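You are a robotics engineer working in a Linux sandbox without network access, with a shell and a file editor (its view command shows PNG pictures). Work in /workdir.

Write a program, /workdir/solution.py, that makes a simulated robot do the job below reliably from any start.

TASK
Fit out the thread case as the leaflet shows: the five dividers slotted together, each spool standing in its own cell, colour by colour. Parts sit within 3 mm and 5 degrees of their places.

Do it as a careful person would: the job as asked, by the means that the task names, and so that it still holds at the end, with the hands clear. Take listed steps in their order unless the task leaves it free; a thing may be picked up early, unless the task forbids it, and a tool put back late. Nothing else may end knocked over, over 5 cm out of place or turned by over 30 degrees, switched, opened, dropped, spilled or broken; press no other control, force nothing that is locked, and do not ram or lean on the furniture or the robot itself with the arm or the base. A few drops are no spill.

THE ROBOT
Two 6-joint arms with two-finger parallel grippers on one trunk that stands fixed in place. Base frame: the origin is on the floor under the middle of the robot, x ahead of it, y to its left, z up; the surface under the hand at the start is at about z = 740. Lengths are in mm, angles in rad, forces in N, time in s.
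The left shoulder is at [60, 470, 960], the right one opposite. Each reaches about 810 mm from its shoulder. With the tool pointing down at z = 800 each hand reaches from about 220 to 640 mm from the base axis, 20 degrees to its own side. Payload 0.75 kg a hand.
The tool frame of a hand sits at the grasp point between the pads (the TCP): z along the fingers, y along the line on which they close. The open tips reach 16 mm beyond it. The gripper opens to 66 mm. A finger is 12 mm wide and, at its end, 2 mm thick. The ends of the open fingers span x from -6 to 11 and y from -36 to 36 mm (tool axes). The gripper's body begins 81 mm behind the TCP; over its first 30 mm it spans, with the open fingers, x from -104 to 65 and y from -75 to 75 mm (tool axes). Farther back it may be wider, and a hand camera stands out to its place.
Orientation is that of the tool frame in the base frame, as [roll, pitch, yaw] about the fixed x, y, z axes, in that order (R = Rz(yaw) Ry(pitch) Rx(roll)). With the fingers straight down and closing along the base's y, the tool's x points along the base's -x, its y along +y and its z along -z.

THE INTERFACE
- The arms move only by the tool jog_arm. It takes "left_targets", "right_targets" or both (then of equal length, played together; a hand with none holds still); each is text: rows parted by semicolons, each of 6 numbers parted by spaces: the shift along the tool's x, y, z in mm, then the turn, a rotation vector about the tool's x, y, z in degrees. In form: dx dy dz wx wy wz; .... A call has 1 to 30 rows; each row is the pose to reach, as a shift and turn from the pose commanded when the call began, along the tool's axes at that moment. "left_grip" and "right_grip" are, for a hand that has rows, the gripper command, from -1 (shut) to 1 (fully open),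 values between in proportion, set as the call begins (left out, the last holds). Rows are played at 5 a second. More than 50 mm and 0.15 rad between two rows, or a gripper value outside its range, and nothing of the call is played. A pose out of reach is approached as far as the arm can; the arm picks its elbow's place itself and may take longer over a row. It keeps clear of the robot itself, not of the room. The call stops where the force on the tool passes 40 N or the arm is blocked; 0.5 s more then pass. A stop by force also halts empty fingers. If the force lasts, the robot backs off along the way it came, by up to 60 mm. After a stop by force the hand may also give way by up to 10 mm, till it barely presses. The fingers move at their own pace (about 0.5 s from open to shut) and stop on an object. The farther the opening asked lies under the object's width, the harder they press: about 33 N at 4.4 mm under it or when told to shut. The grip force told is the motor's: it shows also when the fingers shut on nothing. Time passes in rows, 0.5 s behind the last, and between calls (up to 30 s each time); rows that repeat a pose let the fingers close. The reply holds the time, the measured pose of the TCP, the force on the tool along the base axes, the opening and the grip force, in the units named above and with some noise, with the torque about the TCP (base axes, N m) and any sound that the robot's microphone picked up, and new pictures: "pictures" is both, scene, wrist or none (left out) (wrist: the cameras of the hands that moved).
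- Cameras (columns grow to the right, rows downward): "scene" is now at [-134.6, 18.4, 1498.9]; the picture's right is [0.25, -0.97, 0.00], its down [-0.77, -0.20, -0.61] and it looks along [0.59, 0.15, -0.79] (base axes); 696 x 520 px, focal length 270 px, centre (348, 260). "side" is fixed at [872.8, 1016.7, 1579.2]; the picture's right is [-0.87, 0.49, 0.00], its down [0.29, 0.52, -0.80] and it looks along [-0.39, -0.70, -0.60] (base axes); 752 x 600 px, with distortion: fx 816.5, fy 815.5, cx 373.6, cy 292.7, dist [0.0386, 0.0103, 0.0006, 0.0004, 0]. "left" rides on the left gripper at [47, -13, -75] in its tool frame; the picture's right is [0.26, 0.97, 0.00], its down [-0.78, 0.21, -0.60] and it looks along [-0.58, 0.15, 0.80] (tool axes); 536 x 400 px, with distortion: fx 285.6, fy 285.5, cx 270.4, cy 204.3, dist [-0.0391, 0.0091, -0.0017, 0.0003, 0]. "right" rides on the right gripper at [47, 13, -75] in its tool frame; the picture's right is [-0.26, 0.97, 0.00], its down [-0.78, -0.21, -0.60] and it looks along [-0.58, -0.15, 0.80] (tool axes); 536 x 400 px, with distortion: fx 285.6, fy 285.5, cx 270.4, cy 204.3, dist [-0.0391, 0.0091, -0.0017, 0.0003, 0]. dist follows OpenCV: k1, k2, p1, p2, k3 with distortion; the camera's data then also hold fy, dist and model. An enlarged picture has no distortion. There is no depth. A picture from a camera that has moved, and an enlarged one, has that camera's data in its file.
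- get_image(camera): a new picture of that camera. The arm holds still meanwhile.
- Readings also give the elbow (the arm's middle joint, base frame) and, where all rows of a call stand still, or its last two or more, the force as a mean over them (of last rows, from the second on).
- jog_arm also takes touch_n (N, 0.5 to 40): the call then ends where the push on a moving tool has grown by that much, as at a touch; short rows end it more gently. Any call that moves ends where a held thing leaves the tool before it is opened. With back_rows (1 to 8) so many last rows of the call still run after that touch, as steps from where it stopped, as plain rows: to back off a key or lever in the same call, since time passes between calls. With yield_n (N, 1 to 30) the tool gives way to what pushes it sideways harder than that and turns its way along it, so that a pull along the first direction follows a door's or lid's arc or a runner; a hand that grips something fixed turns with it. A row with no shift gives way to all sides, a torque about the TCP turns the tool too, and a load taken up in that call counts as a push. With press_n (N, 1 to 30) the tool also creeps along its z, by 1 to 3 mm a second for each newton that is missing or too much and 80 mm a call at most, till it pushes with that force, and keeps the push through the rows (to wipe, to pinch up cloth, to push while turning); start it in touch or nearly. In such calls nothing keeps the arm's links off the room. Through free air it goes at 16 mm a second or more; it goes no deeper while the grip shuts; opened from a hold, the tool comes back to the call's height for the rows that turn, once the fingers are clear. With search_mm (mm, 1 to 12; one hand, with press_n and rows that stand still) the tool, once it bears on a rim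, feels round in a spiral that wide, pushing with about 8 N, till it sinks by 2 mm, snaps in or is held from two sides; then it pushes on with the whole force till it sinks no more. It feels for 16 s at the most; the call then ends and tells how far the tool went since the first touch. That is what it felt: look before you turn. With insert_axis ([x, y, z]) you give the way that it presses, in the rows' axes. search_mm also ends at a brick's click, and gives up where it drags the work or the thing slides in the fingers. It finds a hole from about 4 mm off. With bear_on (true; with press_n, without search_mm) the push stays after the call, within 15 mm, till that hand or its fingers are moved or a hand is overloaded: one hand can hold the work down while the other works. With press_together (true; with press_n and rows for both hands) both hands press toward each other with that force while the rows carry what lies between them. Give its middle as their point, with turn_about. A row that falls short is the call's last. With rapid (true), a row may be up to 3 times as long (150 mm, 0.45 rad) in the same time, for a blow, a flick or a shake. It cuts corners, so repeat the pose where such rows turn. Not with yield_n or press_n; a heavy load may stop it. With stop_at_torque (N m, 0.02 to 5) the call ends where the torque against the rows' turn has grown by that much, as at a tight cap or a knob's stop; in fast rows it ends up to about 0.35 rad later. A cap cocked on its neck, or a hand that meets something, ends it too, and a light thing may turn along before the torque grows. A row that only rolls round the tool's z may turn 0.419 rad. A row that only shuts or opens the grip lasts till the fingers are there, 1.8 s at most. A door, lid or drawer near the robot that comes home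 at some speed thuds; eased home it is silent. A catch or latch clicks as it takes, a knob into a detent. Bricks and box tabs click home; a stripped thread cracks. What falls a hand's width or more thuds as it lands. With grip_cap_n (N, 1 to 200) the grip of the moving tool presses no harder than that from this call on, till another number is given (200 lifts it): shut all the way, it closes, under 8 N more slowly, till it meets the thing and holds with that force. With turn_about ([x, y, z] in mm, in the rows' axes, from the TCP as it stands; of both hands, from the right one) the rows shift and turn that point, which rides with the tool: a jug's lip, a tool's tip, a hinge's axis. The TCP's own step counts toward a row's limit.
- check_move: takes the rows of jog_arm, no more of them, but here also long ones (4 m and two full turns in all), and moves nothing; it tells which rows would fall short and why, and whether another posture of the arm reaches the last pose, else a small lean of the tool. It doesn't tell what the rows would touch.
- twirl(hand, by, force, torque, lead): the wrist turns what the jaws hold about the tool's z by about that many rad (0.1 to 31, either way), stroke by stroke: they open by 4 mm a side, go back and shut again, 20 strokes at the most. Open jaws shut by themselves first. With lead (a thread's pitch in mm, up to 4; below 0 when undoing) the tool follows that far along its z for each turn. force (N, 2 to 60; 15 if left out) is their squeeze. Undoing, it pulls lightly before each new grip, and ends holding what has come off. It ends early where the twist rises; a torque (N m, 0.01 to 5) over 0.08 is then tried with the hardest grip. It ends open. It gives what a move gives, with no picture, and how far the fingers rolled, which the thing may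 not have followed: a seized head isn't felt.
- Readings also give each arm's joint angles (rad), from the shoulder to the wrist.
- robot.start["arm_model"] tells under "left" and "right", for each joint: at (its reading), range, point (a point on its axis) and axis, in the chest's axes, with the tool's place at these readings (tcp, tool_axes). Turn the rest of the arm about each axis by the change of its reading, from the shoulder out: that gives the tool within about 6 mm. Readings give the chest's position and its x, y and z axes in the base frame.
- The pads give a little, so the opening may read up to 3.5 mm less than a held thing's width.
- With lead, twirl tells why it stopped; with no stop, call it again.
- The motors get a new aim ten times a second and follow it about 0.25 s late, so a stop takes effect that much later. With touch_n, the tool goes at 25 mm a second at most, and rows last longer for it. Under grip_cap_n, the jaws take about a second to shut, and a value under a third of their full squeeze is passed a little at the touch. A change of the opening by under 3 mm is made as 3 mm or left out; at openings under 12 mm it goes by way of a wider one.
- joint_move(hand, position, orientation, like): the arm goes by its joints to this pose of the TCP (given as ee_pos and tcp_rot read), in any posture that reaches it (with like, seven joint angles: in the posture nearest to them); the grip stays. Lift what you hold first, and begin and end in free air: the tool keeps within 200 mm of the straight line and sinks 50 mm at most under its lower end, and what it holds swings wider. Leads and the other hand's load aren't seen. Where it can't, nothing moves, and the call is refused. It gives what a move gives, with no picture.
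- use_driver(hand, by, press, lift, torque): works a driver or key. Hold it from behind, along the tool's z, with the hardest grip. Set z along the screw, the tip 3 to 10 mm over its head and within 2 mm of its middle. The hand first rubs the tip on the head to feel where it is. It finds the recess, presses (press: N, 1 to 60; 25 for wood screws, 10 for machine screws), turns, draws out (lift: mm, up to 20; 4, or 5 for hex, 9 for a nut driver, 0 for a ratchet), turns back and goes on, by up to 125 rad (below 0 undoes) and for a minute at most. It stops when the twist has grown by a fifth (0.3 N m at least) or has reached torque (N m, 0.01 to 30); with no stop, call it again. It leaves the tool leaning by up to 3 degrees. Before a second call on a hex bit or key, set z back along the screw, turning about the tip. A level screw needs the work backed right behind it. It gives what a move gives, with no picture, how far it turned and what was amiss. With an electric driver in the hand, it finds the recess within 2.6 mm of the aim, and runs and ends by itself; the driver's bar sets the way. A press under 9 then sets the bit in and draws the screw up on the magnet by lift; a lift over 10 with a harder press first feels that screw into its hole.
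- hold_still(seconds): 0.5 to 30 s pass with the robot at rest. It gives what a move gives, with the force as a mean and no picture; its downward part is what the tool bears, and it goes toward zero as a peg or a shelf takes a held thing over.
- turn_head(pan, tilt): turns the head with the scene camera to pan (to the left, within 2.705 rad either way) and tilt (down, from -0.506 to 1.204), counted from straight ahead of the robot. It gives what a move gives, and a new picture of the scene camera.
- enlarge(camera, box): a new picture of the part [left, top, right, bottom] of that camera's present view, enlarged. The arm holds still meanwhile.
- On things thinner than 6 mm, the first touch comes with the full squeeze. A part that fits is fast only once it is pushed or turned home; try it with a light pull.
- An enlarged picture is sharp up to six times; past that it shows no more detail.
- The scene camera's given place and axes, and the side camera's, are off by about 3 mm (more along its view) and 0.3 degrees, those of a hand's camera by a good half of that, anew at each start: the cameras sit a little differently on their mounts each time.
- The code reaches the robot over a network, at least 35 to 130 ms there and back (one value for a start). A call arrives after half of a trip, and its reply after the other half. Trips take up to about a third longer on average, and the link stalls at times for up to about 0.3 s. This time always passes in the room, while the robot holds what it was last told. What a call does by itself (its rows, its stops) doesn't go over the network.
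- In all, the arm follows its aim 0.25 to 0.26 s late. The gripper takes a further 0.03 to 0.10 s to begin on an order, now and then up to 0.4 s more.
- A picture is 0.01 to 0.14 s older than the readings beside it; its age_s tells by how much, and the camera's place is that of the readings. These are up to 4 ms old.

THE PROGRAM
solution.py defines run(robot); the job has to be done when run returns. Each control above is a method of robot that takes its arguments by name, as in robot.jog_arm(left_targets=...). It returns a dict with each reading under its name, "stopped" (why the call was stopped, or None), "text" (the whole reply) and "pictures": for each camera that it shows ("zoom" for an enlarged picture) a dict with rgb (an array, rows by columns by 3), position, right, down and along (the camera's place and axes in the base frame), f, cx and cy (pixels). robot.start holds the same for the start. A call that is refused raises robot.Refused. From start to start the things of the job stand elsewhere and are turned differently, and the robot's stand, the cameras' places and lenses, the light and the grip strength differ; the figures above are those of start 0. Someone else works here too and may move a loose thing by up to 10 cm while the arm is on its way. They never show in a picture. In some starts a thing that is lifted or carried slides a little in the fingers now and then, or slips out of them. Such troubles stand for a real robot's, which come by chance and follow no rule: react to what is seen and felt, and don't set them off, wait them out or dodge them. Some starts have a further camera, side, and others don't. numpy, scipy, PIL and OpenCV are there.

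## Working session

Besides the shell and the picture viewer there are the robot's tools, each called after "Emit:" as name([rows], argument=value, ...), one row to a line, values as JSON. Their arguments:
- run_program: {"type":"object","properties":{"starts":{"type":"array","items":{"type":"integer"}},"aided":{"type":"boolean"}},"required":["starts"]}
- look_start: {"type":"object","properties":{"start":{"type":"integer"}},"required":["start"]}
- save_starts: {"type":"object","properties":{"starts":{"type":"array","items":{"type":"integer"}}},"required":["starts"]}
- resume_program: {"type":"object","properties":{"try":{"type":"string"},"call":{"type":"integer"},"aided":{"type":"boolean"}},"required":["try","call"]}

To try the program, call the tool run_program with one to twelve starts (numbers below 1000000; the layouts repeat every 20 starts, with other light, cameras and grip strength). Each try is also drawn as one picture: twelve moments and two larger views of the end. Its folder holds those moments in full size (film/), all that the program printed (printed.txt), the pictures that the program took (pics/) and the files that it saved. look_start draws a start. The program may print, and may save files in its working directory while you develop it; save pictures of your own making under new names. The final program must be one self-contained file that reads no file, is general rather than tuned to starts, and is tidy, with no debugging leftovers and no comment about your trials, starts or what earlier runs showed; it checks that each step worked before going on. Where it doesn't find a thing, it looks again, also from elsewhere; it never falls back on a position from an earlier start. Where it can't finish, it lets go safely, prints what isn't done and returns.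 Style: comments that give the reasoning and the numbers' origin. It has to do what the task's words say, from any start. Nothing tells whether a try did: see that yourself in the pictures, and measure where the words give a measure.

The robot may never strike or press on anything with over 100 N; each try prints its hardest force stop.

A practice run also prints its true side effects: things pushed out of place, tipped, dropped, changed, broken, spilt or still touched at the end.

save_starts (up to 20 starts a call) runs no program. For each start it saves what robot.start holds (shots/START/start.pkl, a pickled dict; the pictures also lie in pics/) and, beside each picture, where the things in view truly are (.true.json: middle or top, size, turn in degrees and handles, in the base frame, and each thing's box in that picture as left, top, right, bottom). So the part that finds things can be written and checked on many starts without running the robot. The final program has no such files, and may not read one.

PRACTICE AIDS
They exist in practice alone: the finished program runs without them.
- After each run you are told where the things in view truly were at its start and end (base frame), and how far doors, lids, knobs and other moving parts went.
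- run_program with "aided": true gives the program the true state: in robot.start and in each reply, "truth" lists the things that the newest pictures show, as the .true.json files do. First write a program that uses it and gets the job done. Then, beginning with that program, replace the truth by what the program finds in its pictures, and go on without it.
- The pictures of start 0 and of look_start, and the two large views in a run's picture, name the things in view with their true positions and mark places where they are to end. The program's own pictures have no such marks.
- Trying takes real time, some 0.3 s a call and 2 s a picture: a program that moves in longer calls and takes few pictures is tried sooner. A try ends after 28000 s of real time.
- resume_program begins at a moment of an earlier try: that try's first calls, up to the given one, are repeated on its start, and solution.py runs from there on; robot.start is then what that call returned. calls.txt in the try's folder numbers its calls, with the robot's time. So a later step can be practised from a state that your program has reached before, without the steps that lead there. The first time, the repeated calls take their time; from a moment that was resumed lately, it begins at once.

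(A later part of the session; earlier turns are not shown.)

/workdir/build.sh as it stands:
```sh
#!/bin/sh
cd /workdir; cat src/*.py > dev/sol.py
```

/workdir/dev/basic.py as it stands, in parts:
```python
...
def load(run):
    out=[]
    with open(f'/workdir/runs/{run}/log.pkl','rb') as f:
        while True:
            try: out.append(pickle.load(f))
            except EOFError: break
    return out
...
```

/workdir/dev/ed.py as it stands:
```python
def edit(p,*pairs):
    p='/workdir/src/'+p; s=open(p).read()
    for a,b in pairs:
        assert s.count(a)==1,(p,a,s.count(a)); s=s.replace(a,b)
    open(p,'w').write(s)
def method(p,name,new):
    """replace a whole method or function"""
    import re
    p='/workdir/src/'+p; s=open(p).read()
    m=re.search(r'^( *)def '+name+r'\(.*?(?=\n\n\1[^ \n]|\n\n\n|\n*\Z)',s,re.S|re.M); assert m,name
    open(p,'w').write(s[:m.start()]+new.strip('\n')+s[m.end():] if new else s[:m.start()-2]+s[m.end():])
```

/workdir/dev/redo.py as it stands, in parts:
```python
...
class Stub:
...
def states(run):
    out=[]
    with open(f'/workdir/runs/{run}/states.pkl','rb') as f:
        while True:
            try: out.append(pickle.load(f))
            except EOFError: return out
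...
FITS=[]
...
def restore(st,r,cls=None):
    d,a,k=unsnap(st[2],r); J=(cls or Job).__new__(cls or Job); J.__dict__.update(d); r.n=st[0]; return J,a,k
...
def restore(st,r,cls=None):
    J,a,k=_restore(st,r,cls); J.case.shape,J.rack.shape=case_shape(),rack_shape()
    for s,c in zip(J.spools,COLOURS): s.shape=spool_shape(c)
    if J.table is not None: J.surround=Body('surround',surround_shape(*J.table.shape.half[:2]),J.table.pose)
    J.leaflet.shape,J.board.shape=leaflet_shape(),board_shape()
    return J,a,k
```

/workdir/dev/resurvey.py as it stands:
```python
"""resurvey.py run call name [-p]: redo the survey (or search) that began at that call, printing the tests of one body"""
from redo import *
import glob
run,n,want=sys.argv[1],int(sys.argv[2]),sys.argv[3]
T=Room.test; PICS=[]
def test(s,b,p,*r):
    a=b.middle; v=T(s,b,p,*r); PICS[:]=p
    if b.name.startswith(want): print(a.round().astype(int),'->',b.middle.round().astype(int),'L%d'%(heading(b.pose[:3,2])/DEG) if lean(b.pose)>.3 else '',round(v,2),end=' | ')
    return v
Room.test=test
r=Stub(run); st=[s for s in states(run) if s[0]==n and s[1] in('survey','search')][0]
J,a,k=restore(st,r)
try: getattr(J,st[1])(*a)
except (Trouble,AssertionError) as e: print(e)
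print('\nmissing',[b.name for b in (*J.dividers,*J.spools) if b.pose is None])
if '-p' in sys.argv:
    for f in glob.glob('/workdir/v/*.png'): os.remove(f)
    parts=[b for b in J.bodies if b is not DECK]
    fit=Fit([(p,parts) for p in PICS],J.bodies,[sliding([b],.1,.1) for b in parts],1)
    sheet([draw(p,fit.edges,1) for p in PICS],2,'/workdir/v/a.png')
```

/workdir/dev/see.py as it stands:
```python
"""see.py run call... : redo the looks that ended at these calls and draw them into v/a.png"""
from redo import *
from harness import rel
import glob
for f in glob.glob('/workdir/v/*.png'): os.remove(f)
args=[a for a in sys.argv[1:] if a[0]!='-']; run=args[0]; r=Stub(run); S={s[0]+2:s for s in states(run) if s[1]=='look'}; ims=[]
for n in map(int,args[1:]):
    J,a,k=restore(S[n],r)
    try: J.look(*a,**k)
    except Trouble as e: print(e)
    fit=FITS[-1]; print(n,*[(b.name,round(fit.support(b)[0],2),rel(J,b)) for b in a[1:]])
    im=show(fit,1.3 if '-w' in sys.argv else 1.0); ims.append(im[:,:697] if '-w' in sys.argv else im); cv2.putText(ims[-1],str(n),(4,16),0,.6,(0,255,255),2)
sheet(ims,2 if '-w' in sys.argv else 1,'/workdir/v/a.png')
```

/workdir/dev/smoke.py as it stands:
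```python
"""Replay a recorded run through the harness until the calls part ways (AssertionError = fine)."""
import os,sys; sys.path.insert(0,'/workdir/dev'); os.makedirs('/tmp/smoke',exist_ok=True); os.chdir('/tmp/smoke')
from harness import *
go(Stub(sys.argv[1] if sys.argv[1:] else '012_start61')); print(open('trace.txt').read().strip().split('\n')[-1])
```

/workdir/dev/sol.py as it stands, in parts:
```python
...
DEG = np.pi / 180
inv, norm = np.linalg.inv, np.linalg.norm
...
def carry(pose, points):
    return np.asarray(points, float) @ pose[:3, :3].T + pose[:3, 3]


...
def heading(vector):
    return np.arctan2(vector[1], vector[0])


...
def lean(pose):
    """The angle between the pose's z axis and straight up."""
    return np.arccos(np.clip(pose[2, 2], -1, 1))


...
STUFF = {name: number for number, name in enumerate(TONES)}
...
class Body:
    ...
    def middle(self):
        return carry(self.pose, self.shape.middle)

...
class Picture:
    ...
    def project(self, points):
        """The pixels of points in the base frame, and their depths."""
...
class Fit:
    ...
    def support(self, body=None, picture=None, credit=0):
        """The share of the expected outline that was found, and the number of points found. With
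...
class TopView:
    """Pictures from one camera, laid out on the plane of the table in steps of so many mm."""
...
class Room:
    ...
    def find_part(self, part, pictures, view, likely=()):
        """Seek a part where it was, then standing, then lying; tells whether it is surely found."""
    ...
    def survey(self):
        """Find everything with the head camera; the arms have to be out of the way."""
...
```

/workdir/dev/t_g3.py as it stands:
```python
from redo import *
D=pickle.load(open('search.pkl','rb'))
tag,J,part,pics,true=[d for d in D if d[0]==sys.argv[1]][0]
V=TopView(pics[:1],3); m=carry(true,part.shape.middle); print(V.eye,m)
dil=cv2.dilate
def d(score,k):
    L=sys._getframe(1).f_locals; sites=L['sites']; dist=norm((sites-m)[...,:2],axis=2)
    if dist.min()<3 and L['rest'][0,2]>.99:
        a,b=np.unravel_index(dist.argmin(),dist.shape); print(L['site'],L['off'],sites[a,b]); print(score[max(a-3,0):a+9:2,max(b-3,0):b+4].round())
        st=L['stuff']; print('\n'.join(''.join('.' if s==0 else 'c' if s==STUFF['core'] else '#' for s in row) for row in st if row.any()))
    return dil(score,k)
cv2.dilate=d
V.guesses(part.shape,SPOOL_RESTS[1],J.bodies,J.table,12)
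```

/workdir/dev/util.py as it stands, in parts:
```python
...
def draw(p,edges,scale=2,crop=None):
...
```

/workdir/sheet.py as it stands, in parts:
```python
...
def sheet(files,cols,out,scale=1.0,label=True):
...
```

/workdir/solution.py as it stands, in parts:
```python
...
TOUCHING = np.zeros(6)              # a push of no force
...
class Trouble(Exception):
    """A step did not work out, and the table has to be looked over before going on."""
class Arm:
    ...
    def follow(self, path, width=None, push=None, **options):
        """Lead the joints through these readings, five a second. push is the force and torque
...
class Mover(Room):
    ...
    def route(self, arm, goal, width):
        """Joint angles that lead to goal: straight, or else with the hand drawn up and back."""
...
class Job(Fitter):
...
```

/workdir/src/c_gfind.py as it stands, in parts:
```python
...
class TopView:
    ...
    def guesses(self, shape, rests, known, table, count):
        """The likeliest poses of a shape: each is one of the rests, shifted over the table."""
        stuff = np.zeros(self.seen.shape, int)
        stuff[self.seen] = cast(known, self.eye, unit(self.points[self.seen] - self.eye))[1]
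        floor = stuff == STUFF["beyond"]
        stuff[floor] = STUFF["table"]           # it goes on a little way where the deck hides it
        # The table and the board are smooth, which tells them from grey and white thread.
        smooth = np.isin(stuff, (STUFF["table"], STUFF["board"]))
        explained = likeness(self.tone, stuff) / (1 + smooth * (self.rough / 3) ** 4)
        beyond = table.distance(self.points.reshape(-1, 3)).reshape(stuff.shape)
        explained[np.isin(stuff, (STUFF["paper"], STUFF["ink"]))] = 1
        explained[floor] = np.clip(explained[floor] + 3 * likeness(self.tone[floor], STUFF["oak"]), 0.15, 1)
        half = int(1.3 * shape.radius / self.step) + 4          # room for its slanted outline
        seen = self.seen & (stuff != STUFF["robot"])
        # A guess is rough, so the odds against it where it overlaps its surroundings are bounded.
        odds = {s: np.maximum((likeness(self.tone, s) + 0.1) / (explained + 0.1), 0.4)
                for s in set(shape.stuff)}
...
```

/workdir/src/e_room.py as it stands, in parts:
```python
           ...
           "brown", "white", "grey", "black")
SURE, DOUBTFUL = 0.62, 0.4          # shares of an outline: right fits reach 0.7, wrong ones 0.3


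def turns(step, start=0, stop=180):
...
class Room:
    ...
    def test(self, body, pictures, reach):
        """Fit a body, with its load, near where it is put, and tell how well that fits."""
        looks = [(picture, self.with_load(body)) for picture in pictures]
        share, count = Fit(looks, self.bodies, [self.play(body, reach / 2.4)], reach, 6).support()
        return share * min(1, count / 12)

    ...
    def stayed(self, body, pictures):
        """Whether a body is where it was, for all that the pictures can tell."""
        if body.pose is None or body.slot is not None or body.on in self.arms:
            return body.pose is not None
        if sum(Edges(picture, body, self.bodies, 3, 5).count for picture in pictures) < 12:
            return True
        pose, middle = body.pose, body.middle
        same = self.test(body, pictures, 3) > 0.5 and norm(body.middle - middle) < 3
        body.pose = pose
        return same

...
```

```bash
cd /workdir/dev && python3 t_g3.py 87:752 | head -9; cat > t_g4.py <<'EOF'
from redo import *
D=pickle.load(open('search.pkl','rb'))
T=Room.test
def test(s,b,p,*r):
    a=b.middle; h=heading(b.pose[:3,2])/DEG; v=T(s,b,p,*r)
    if v>.3 or norm(a-m)<30: print(a[:2].round().astype(int),'L%d'%h if lean(b.pose)>.3 else '','->',b.middle[:2].round().astype(int),round(v,2),FITS[-1].support()[1],end=' | ')
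    return v
Room.test=test
for tag,J,part,pics,true in D:
    if tag in sys.argv: m=carry(true,part.shape.middle); print('\n',tag,m.round()); J.find_part(part,pics,TopView(pics[:1],3))
EOF
python3 t_g4.py 87:755 87:1049
```

```text
[ 238.09 -342.01 1004.01] [ 205.33 -395.87  757.6 ]
[ 240. -381.  740.] [ 0. -1.  0.] [ 204. -396.  740.]
[[157. 178. 194. 198. 185. 164. 142.]
 [183. 207. 226. 229. 218. 196. 170.]
 [205. 229. 249. 256. 245. 225. 198.]
 [221. 248. 268. 276. 265. 245. 215.]
 [227. 251. 270. 279. 272. 257. 232.]
 [246. 267. 284. 292. 288. 276. 256.]]
.............cccccccccccc..............

 87:755 [ 205. -396.  758.]
[ 225 -399]  -> [ 227 -398] 0.18 22 | [ 417 -498]  -> [ 420 -500] 0.79 26 | [ 423 -501]  -> [ 424 -502] 0.63 17 | [ 216 -396] L0 -> [ 212 -395] 0.43 47 | [ 216 -396] L180 -> [ 210 -395] 0.46 61 | [ 231 -399] L0 -> [ 227 -395] 0.33 39 | [ 231 -399] L180 -> [ 228 -395] 0.24 33 | [ 228 -393] L22 -> [ 223 -393] 0.15 18 | [ 228 -393] L-157 -> [ 223 -390] 0.13 17 | [ 426 -285] L0 -> [ 425 -282] 0.56 9 | [ 426 -285] L180 -> [ 426 -282] 0.64 10 | [ 423 -498] L157 -> [ 420 -501] 0.56 19 | [ 429 -501] L157 -> [ 426 -503] 0.63 19 | [ 429 -501] L-22 -> [ 429 -505] 0.5 13 | [ 426 -282] L178 -> [ 426 -282] 0.64 10 | [ 426 -282] L-1 -> [ 426 -282] 0.33 6 | 
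 87:1049 [ 205. -396.  758.]
[ 225 -399]  -> [ 226 -398] 0.19 23 | [ 417 -498]  -> [ 420 -500] 0.82 28 | [ 423 -501]  -> [ 423 -502] 0.63 17 | [ 213 -396] L0 -> [ 212 -395] 0.53 55 | [ 213 -396] L180 -> [ 210 -395] 0.51 69 | [ 228 -393] L22 -> [ 224 -394] 0.16 19 | [ 228 -393] L-157 -> [ 227 -391] 0.21 29 | [ 231 -396] L0 -> [ 228 -395] 0.4 49 | [ 231 -396] L180 -> [ 227 -395] 0.27 37 | [ 397 -501] L22 -> [ 399 -504] 0.31 10 | [ 423 -501] L157 -> [ 423 -502] 0.52 16 | [ 423 -501] L-22 -> [ 422 -501] 0.34 11 | [ 429 -504] L157 -> [ 427 -504] 0.63 19 | [ 429 -504] L-22 -> [ 431 -505] 0.54 13 | [ 426 -285] L0 -> [ 426 -282] 0.56 9 | [ 426 -285] L180 -> [ 426 -282] 0.48 8 | [ 426 -282] L-1 -> [ 425 -282] 0.41 7 | [ 426 -282] L178 -> [ 426 -282] 0.48 8 | 
```

```bash
cd /workdir/dev && python3 see.py 014_start87 755 1049 && python3 - <<'EOF'
from redo import *
run='014_start87'; r=Stub(run); last=None
for s in states(run):
    J,a,k=restore(s,r)
    if J.board.pose is None: continue
    v=np.r_[J.board.pose[:2,3],heading(J.board.pose[:3,0])/DEG*3,J.spools[11].middle[:2]]
    if last is None or norm(v-last)>2.5: print(s[0],s[1],v.round(1),end=' | '); last=v
    if s[0]>1104: break
EOF
```

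```text
755
1049
16 fit_divider [ 397.8 -400.3  537.1  426.2 -506.3] | 
```

View /workdir/v/a.png

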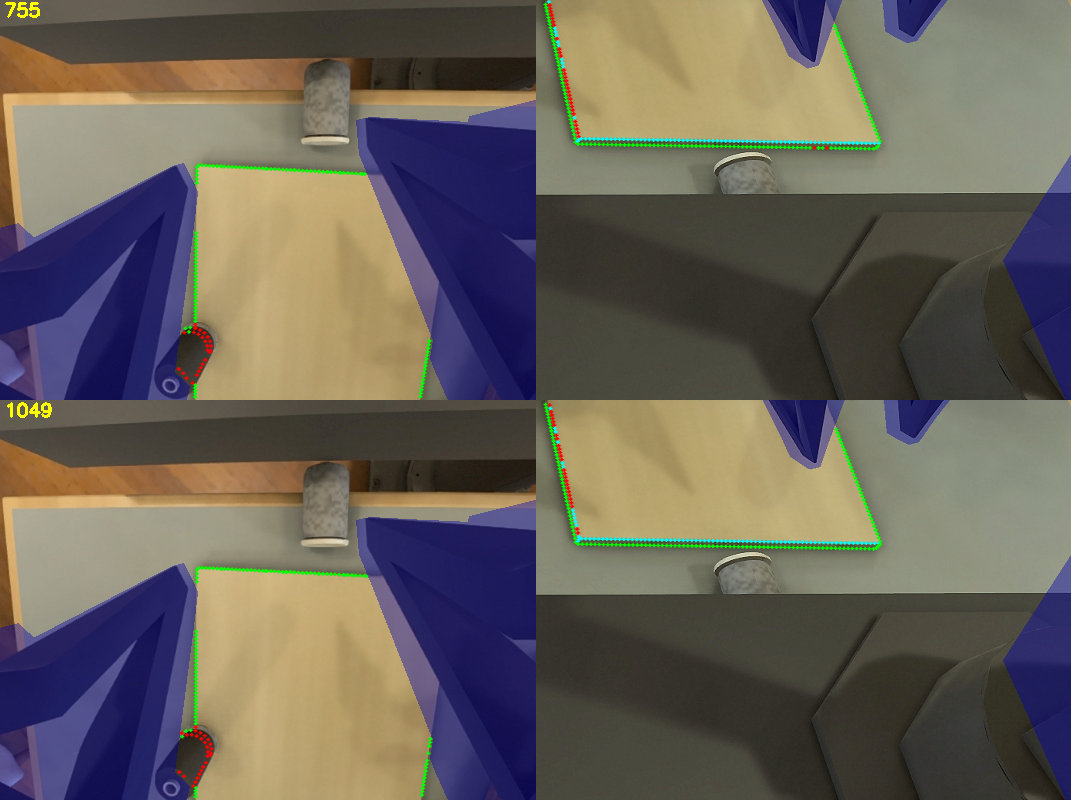

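```bash
cd /workdir/dev && python3 - <<'EOF'
from ed import *
edit('c_gfind.py',
('''        # The table and the board are smooth, which tells them from grey and white thread.
        smooth = np.isin(stuff, (STUFF["table"], STUFF["board"]))
''','''        # Away from their edges the table and the board are smooth, unlike grey and white thread.
        smooth = sum(cv2.erode(np.uint8(stuff == STUFF[name]), np.ones((7, 7)))
                     for name in ("table", "board"))
'''))
edit('e_room.py',('min(1, count / 12)','min(1, count / FEW)'),('for picture in pictures) < 12:','for picture in pictures) < FEW:'),
('wrong ones 0.3\n','wrong ones 0.3\nFEW = 20                            # fewer points of an outline than this may fit by chance\n'))
EOF
cd ..; ./build.sh; sed -n '/^\[1104\]/,+10p' runs/014_start87/trace.txt | cut -c1-150; cd dev; python3 t_guess.py -h -f; python3 - <<'EOF'
from redo import *
run='014_start87'; r=Stub(run)
for s in states(run):
    if s[0]==16 or 1100<s[0]<1118:
        J,a,k=restore(s,r); print(s[0],carry(inv(J.board.pose),J.spools[11].pose[:3,3]).round(1),end=' ')
EOF
```

```text
[1104]   r6 w95/889 m0.3 grey 95/53 86/30 cell(0.2 1.4 0.0|0.0 0.0) case 96/263 93/232 at(418.7 -119.4 -99.3) 
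[1104] FIT_SPOOL t=2005 black spool 
[1104] NOTE black spool 1 12 1.7  
[1104] TAKE t=2005 right black spool    
[1108]   r24 w97/194 m5.1 blac 94/103 96/116 at(421.0 -501.6 778.0|0) 
[1111]   r6 w93/190 m1.4 blac 90/123 96/72 at(420.9 -501.4 778.0|0) 
[1115]   r6 w83/156 m0.8 blac 80/122 91/48 at(420.1 -501.0 778.0|0) 
[1116] SET_DOWN t=2026 right 
[1120]   r23 w83/579 m0.7 case 76/59 93/418 at(418.6 -119.5 -99.4) blac 79/121 87/72 cell(-0.8 1.3 70.9|0.2 -0.4) hold(4.2 0.1 19.9|-12.4)
[1124]   r6 w86/433 m1.1 case 75/67 94/391 at(418.6 -119.5 -99.4) blac 91/124 76/37 cell(0.2 -0.1 9.0|0.7 0.7) hold(4.7 0.2 19.4|-11.1)
[1128]   r6 w83/408 m0.2 case 72/73 93/387 at(418.6 -119.5 -99.4) blac 90/123 73/27 cell(-0.6 0.8 2.1|0.0 -0.1) hold(4.7 0.3 19.3|-11.0)
60:508 blu 0 ok | 67:447 ora 0 ok | 73:322 ora 0 ok | 75:343 ora 8 ok | 87:408 ora 0 ok | 87:459 ora 0 ok | 87:752 gre 0 ok | 87:755 gre 0 ok | 87:801 gre 0 ok | 87:852 gre 0 ok | 87:855 gre 0 ok | 87:906 gre 0 ok | 87:909 gre 0 ok | 87:960 gre 0 ok | 87:963 gre 0 ok | 87:1006 gre 0 ok | 87:1049 gre 0 ok | 
16 [-30.2 105.6   8. ] 1102 [-30.7 105.9   8. ] 1104 [-31.1 106.2   8. ] 1106 [-31.1 106.2   8. ] 1109 [-25.5 100.6   8. ] 1113 [-25.5 100.4   8. ] 
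```

```bash
cd /workdir/dev && (python3 t_find.py 0 1 2 3 4 5 6 7 8 9 > o1 2>&1 &) ; python3 t_find.py 10 11 12 13 14 15 16 17 18 19 > o2 2>&1; python3 resurvey.py 014_start87 $(python3 -c "
from redo import *
print([s[0] for s in states('014_start87') if s[1]=='survey'][0])") black; sleep 5; cat o1 o2 | tr -s ' ' | cut -c1-130
```

```text
[ 422 -498  778] -> [ 417 -495  778]  0.89 | 
missing ['orange spool']
0 [4. 1. 1.] [3. 3. 0.] [4. 1. 0.] [0.97 0.71 0.93 0.83] 3.1 5.1
 92/6 86/5 91/6 88/5 87/6 87L/8 91/5 92/6 90/5 85/6 90 91
1 [ 5. 1. -1.] [ 7. 2. -0.] [ 4. 2. -0.] [0.95 0.52 0.94 0.76] 3.4 5.1
 89/6 86/4 88/6 87/5 78/7 92/5 91/5 84/6 91/6 81/6 90 89
2 [ 2. -1. -1.] [ 5. 0. -1.] [-1. -1. -0.] [0.95 0.6 0.94 0.78] 3.1 4.5
 88/3 87/3 91/3 88/2 88/4 88/2 89/2 91/3 85/2 85/3 87 85
3 [ 3. -1. -0.] [ 4. -1. -0.] [ 2. -3. -0.] [0.96 0.69 0.93 0.83] 3.5 5.5
 84/5 90/4 88/6 86/5 86/6 85L/3 91/4 88/6 87/4 81/5 90 89
4 [ 3. -3. 1.] [ 2. -3. 1.] [ 4. -5. -0.] [0.9 0.66 0.93 0.81] 3.4 4.8
 89/8 83/8 88/8 88/8 85/10 88/6 90/8 88/9 86/7 81/7 89 88
5 [ 5. 0. -1.] [ 7. 3. -0.] [ 4. -1. -0.] [0.85 0.46 0.94 0.98] 3.2 4.6
 86/6 89/4 95/7 90/5 75/9 90/4 88/5 91/7 88/5 86/6 87 88
6 [-4. 3. 0.] [-5. 3. -0.] [-3. 1. 0.] [0.97 0.68 0.94 0.77] 3.6 4.9
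 91/2 88/2 88/3 90/2 85/2 88/2 87/1 95/2 92/2 81/2 89 88
7 [-3. -2. 0.] [-3. -2. 0.] [-2. -2. -0.] [0.94 0.8 0.87 0.73] 3.0 6.3
 91/4 - 84/3 90/3 89/4 87/3 87/4 89/3 87/3 73/3 58L 60
8 [ 5. -1. 0.] [ 4. -2. -0.] [ 7. -3. 0.] [0.95 0.69 0.93 0.8 ] 3.7 5.8
 86/10 92L/10 89/9 90/9 76/12 86/8 88/10 89/10 90/9 82/9 88 89
9 [ 3. -3. -0.] [ 4. -3. 0.] [ 3. -2. -0.] [0.96 0.68 0.93 0.69] 2.9 5.0
 90/5 88/4 94L/6 83/4 86/5 89/4 90/4 94/5 88/4 80/5 85 87L
10 [ 3. 0. -0.] [2. 1. 0.] [ 3. -1. -0.] [0.97 0.6 0.94 0.68] 3.3 5.2
 91/5 92/4 91/5 91/5 91L/5 82L/4 89/5 88/5 85/5 83/5 85 90
11 [-6. -2. -1.] [-3. -2. -1.] [-21. -4. -38.] [0.97 0.58 0.92 0.68] 3.5 5.2
 83/7 89/7 85/6 89/7 80/8 90/6 88/7 93/7 86/6 84/7 90 90
12 [ 1. -12. -1.] [ 3. -13. 0.] [ 1. -14. -0.] [0.95 0.62 0.93 0.7 ] 3.3 4.8
 87/15 89/13 90/15 86/14 72/17 84/13 90/14 90/15 85/14 79/15 83 93
13 [-3. 2. 0.] [-2. -0. 0.] [-5. 3. -0.] [0.82 0.52 0.92 0.58] 3.0 5.7
 90/4 - 93L/4 86/3 82/4 92/3 87/4 94/4 86/3 81/3 87 91
14 [ 4. 6. -0.] [4. 8. 0.] [5. 6. 0.] [0.96 0.6 0.93 0.85] 3.5 5.3
 89/8 88/7 90/9 90/8 76/10 90/8 89/8 88/8 89/8 74/8 90 92L
15 [-3. -3. -0.] [-4. -6. 0.] [-4. -1. 0.] [0.83 0.47 0.9 0.69] 3.2 5.1
 85/2 81L/3 95/3 86/2 84/2 85/2 89/1 91/3 90/2 85/2 92 91
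16 [ 1. 1. -0.] [ 1. 0. -0.] [-1. 2. 0.] [0.84 0.6 0.94 0.65] 3.2 4.8
 92/2 89/3 84/2 92/3 78/3 83/3 87/3 86/3 87/2 75/2 89 90L
17 [-3. -4. -0.] [-3. -5. 0.] [-3. -5. 0.] [0.96 0.72 0.92 0.67] 2.7 3.9
 87/5 87/5 90/5 82/6 88/5 84/4 86/6 92/5 90/5 80/5 87 90
18 [-8. -9. -1.] [-8. -9. -1.] [-9. -6. -0.] [0.66 0.52 0.92 0.65] 4.0 6.6
 87/9 88/8 93L/11 81/8 84/12 88/8 79/8 83/9 89/8 78/9 89 86
19 [ 6. -2. -1.] [ 9. -2. -0.] [ 3. -2. -0.] [0.96 0.68 0.94 0.66] 2.9 4.0
 86/5 84/5 91/6 87/5 82/5 85/6 90/5 89/5 86/6 79/6 85 90
```

```bash
cd /workdir/dev; python3 - <<'EOF'
from redo import *
import glob
for f in glob.glob('/workdir/v/*.png'): os.remove(f)
run='014_start87'; r=Stub(run); st=[s for s in states(run) if s[1]=='survey'][0]
J,a,k=restore(st,r); L=Room.level_camera
def lv(s,p):
    b=s.spools[11]; print(b.middle,carry(inv(s.board.pose),b.middle),b.on and b.on.name); L(s,p); print(b.middle,carry(inv(s.board.pose),b.middle),FITS[-1].support(b), FITS[-1].freedoms[0].moved)
    im=draw(p[1],FITS[-1].edges,3); u,v=(p[1].project(b.middle)[0][0]*3).astype(int); sheet([im[v-200:v+200,u-300:u+200]],1,'/workdir/v/a.png')
Room.level_camera=lv; J.survey()
EOF
```

```text
[ 417.08 -495.43  778.  ] [  24.02 -100.28   38.  ] board
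[ 421.23 -502.2   778.  ] [  24.86 -100.83   38.  ] (np.float64(0.8846153846153846), 46) [ 0.    0.    1.3  -0.01 -0.    0.  ]
```

View /workdir/v/a.png

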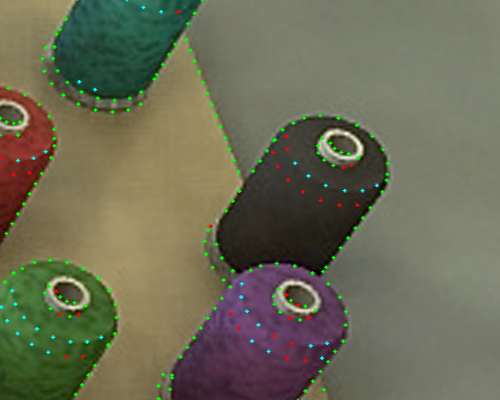

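```bash
cd /workdir && for r in runs/01[1-4]_*; do grep -H -B3 '!!' $r/trace.txt 2>/dev/null | grep -v Traceback | grep -A3 "SLOT_IN\|SET_DOWN" | grep '!!' | cut -c6-150; done; sed -n 50,64p runs/014_start87/trace.txt | cut -c1-170; cat dev/basic.py | sed -n 1,45p
```

```text
012_start62/trace.txt:[36] !! While trying to slot in long divider 1: row 1 steps farther than a row can; nothing moved
014_start78/trace.txt:[676] !! While trying to stand the brown spool in its cell: the right hand does not get where it is sent
[168]   r6 w93/416 m0.2 case 79/98 96/487 at(356.8 -57.3 -98.3) shor 91/43 91/32 slot(-10.2 0.7 4.5|-7.9 1.4 31.5|0.1) hold(-0.1 -0.8 11.6|0.4)
[171]   r6 w94/422 m0.2 case 79/93 96/471 at(356.8 -57.3 -98.3) shor 94/49 80/24 slot(-8.2 -1.1 -11.7|-5.9 -0.4 15.3|-0.3) hold(-0.0 -0.7 11.7|0.9)
[177]   r6 w93/442 m0.3 case 81/95 95/466 at(356.8 -57.3 -98.3) shor 92/49 81/26 slot(-1.0 0.1 -7.5|0.9 -0.9 17.1|0.2) hold(-0.2 -0.7 11.9|0.7)
[180]   r6 w94/395 m0.2 case 85/91 96/472 at(356.8 -57.3 -98.3) shor 93/51 88/38 slot(-0.4 -0.0 -7.6|-0.1 -2.3 3.1|0.1) hold(-0.2 -0.7 12.1|0.7)
[183]   r6 w95/400 m0.2 case 88/98 95/475 at(355.5 -56.5 -97.9) shor 93/51 90/38 slot(0.2 -0.5 -8.2|0.2 0.9 -10.7|-0.1) hold(-0.3 -0.7 12.2|0.9)
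[186]   r6 w90/335 m0.4 case 70/65 96/471 at(354.9 -55.6 -97.6) shor 90/46 83/29 slot(0.5 -0.1 -23.0|0.5 0.2 -25.2|0.1) hold(-0.1 -0.7 12.2|0.4)
[189]   r6 w90/306 m0.2 case 74/62 97/470 at(354.9 -55.6 -97.6) shor 86/42 90/27 slot(0.4 -0.2 -30.6|0.4 -0.1 -30.5|0.1) hold(-0.1 -0.6 12.2|0.4)
[193]   r6 w95/459 m0.3 case 85/97 97/501 at(354.9 -55.6 -97.6) shor 95/59 91/48 slot(0.4 -0.3 -30.6|0.4 -0.2 -30.5|0.4) 
[193] FIT_DIVIDER t=291
[193] SEARCH t=291 short divider
[199]   r7 w84/585 m0.7 
[199] TAKE t=309 right short divider    
[202]   r23 w97/490 m1.0 shor 92/67 93/51 slot(0.4 -0.3 -29.9|0.4 -0.2 -29.6|0.2) 
[206]   r6 w96/434 m0.3 shor 91/73 90/47 slot(0.3 -0.4 -30.0|0.3 -0.3 -29.5|0.2) 
[210]   r6 w95/315 m0.8 shor 89/41 90/28 slot(0.4 -0.3 -29.3|0.4 -0.2 -29.6|0.3) 
import numpy as np, pickle, time, cv2
from scipy.spatial.transform import Rotation as Rot
class Rec:
    def __init__(s,robot):
        s._r=robot; s.start=robot.start; s.Refused=robot.Refused; s._f=open('log.pkl','wb'); s.n=0; s.t=0
        s._dump('start',{},robot.start,0)
    def _dump(s,name,kw,r,dt):
        d={k:v for k,v in r.items() if k!='pictures'}
        d['pictures']={c:{k:(v if k!='rgb' else cv2.imencode('.jpg',v,[cv2.IMWRITE_JPEG_QUALITY,95,cv2.IMWRITE_JPEG_SAMPLING_FACTOR,cv2.IMWRITE_JPEG_SAMPLING_FACTOR_444])[1]) for k,v in p.items()} for c,p in r.get('pictures',{}).items()}
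        pickle.dump((s.n,name,kw,d,dt),s._f); s._f.flush()
    def note(s,**kw):
        pickle.dump((s.n,'note',kw,{},0),s._f); s._f.flush()
    def __getattr__(s,name):
        def f(**kw):
            t=time.time()
            try: r=getattr(s._r,name)(**kw)
            except s.Refused as e:
                s.n+=1; s._dump(name,kw,{'refused':str(e)},time.time()-t); raise
            s.n+=1; s._dump(name,kw,r,time.time()-t); s.last=r; s.t=r.get('t',s.t); return r
        return f
def load(run):
    out=[]
    with open(f'/workdir/runs/{run}/log.pkl','rb') as f:
        while True:
            try: out.append(pickle.load(f))
            except EOFError: break
    return out
def T(R=np.eye(3),p=(0,0,0)):
    M=np.eye(4); M[:3,:3]=R; M[:3,3]=p; return M
def rv(v): return Rot.from_rotvec(v).as_matrix()
def Rz(d): return rv([0,0,np.radians(d)])
def Ry(d): return rv([0,np.radians(d),0])
def Rx(d): return rv([np.radians(d),0,0])
DOWN=np.diag([-1.,1,-1])
def meas(r,h): return T(Rot.from_euler('xyz',r[h+'_tcp_rot']).as_matrix(),r[h+'_ee_pos'])
inv=np.linalg.inv
class Arm:
    def __init__(s,robot,h): s.r=robot; s.h=h; s.cmd=meas(robot.start,h); s.last=robot.start
    def jm(s,P):
        s.last=s.r.joint_move(hand=s.h,position=[float(x) for x in P[:3,3]],orientation=[float(x) for x in Rot.from_matrix(P[:3,:3]).as_euler('xyz')]); s.cmd=P.copy(); return s.last
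    def rows(s,Ps,grip=None,**kw):
        I=inv(s.cmd); rows=[]
        for P in Ps:
            D=I@P; rows.append(' '.join('%.3f'%x for x in np.r_[D[:3,3],Rot.from_matrix(D[:3,:3]).as_rotvec(degrees=True)]))
        kw[s.h+'_targets']='; '.join(rows)
```

```bash
cd /workdir && cat > dev/drop.py <<'EOF'
"""Practice only: let one divider fall on its way, and do the dividers alone."""
from harness import *
import harness
K=int(os.getcwd().split('start')[-1].split('_')[0]) if 'start' in os.getcwd() else 0
PLAN={123:(0,.15),125:(1,.45),126:(2,.3),130:(3,.6),131:(4,1.),132:(0,1.),137:(2,.8),139:(1,.7)}
rng=np.random.default_rng(K); WHICH,FRAC=PLAN.get(K,(rng.integers(5),rng.uniform(.05,1.05))); DONE=[]
def travel(s,arm,goal,width=None):
    if arm.held in s.dividers and sum(d.slot is not None for d in s.dividers)==WHICH and not DONE:
        DONE.append(1); path=s.route(arm,goal,arm.width); arm.follow(path[:max(1,int(FRAC*len(path)))])
        arm.follow([arm.goal]*2,width=9,push=TOUCHING); arm.follow([arm.goal]*3,width=0,push=TOUCHING); raise Trouble('DROP %d %.2f'%(WHICH,FRAC))
    Job.travel(s,arm,goal,width)
def steps(s): return (x for x in Job.steps(s) if x[0].startswith('slot') and int(x[0][-1])<=WHICH+2)
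T.travel,T.steps=travel,steps
EOF
./build.sh; python3 dev/smoke.py 2>&1 | tail -2; printf "import sys; sys.path.insert(0,'/workdir/dev')\nfrom drop import go as run\n" > solution.py; python3 -c "import solution"
```

```text
AssertionError((54, 'jog_arm', 'enlarge'))
[53] END t=80 cpu 13 real 14 offs 2.2 5.6 8.3
```

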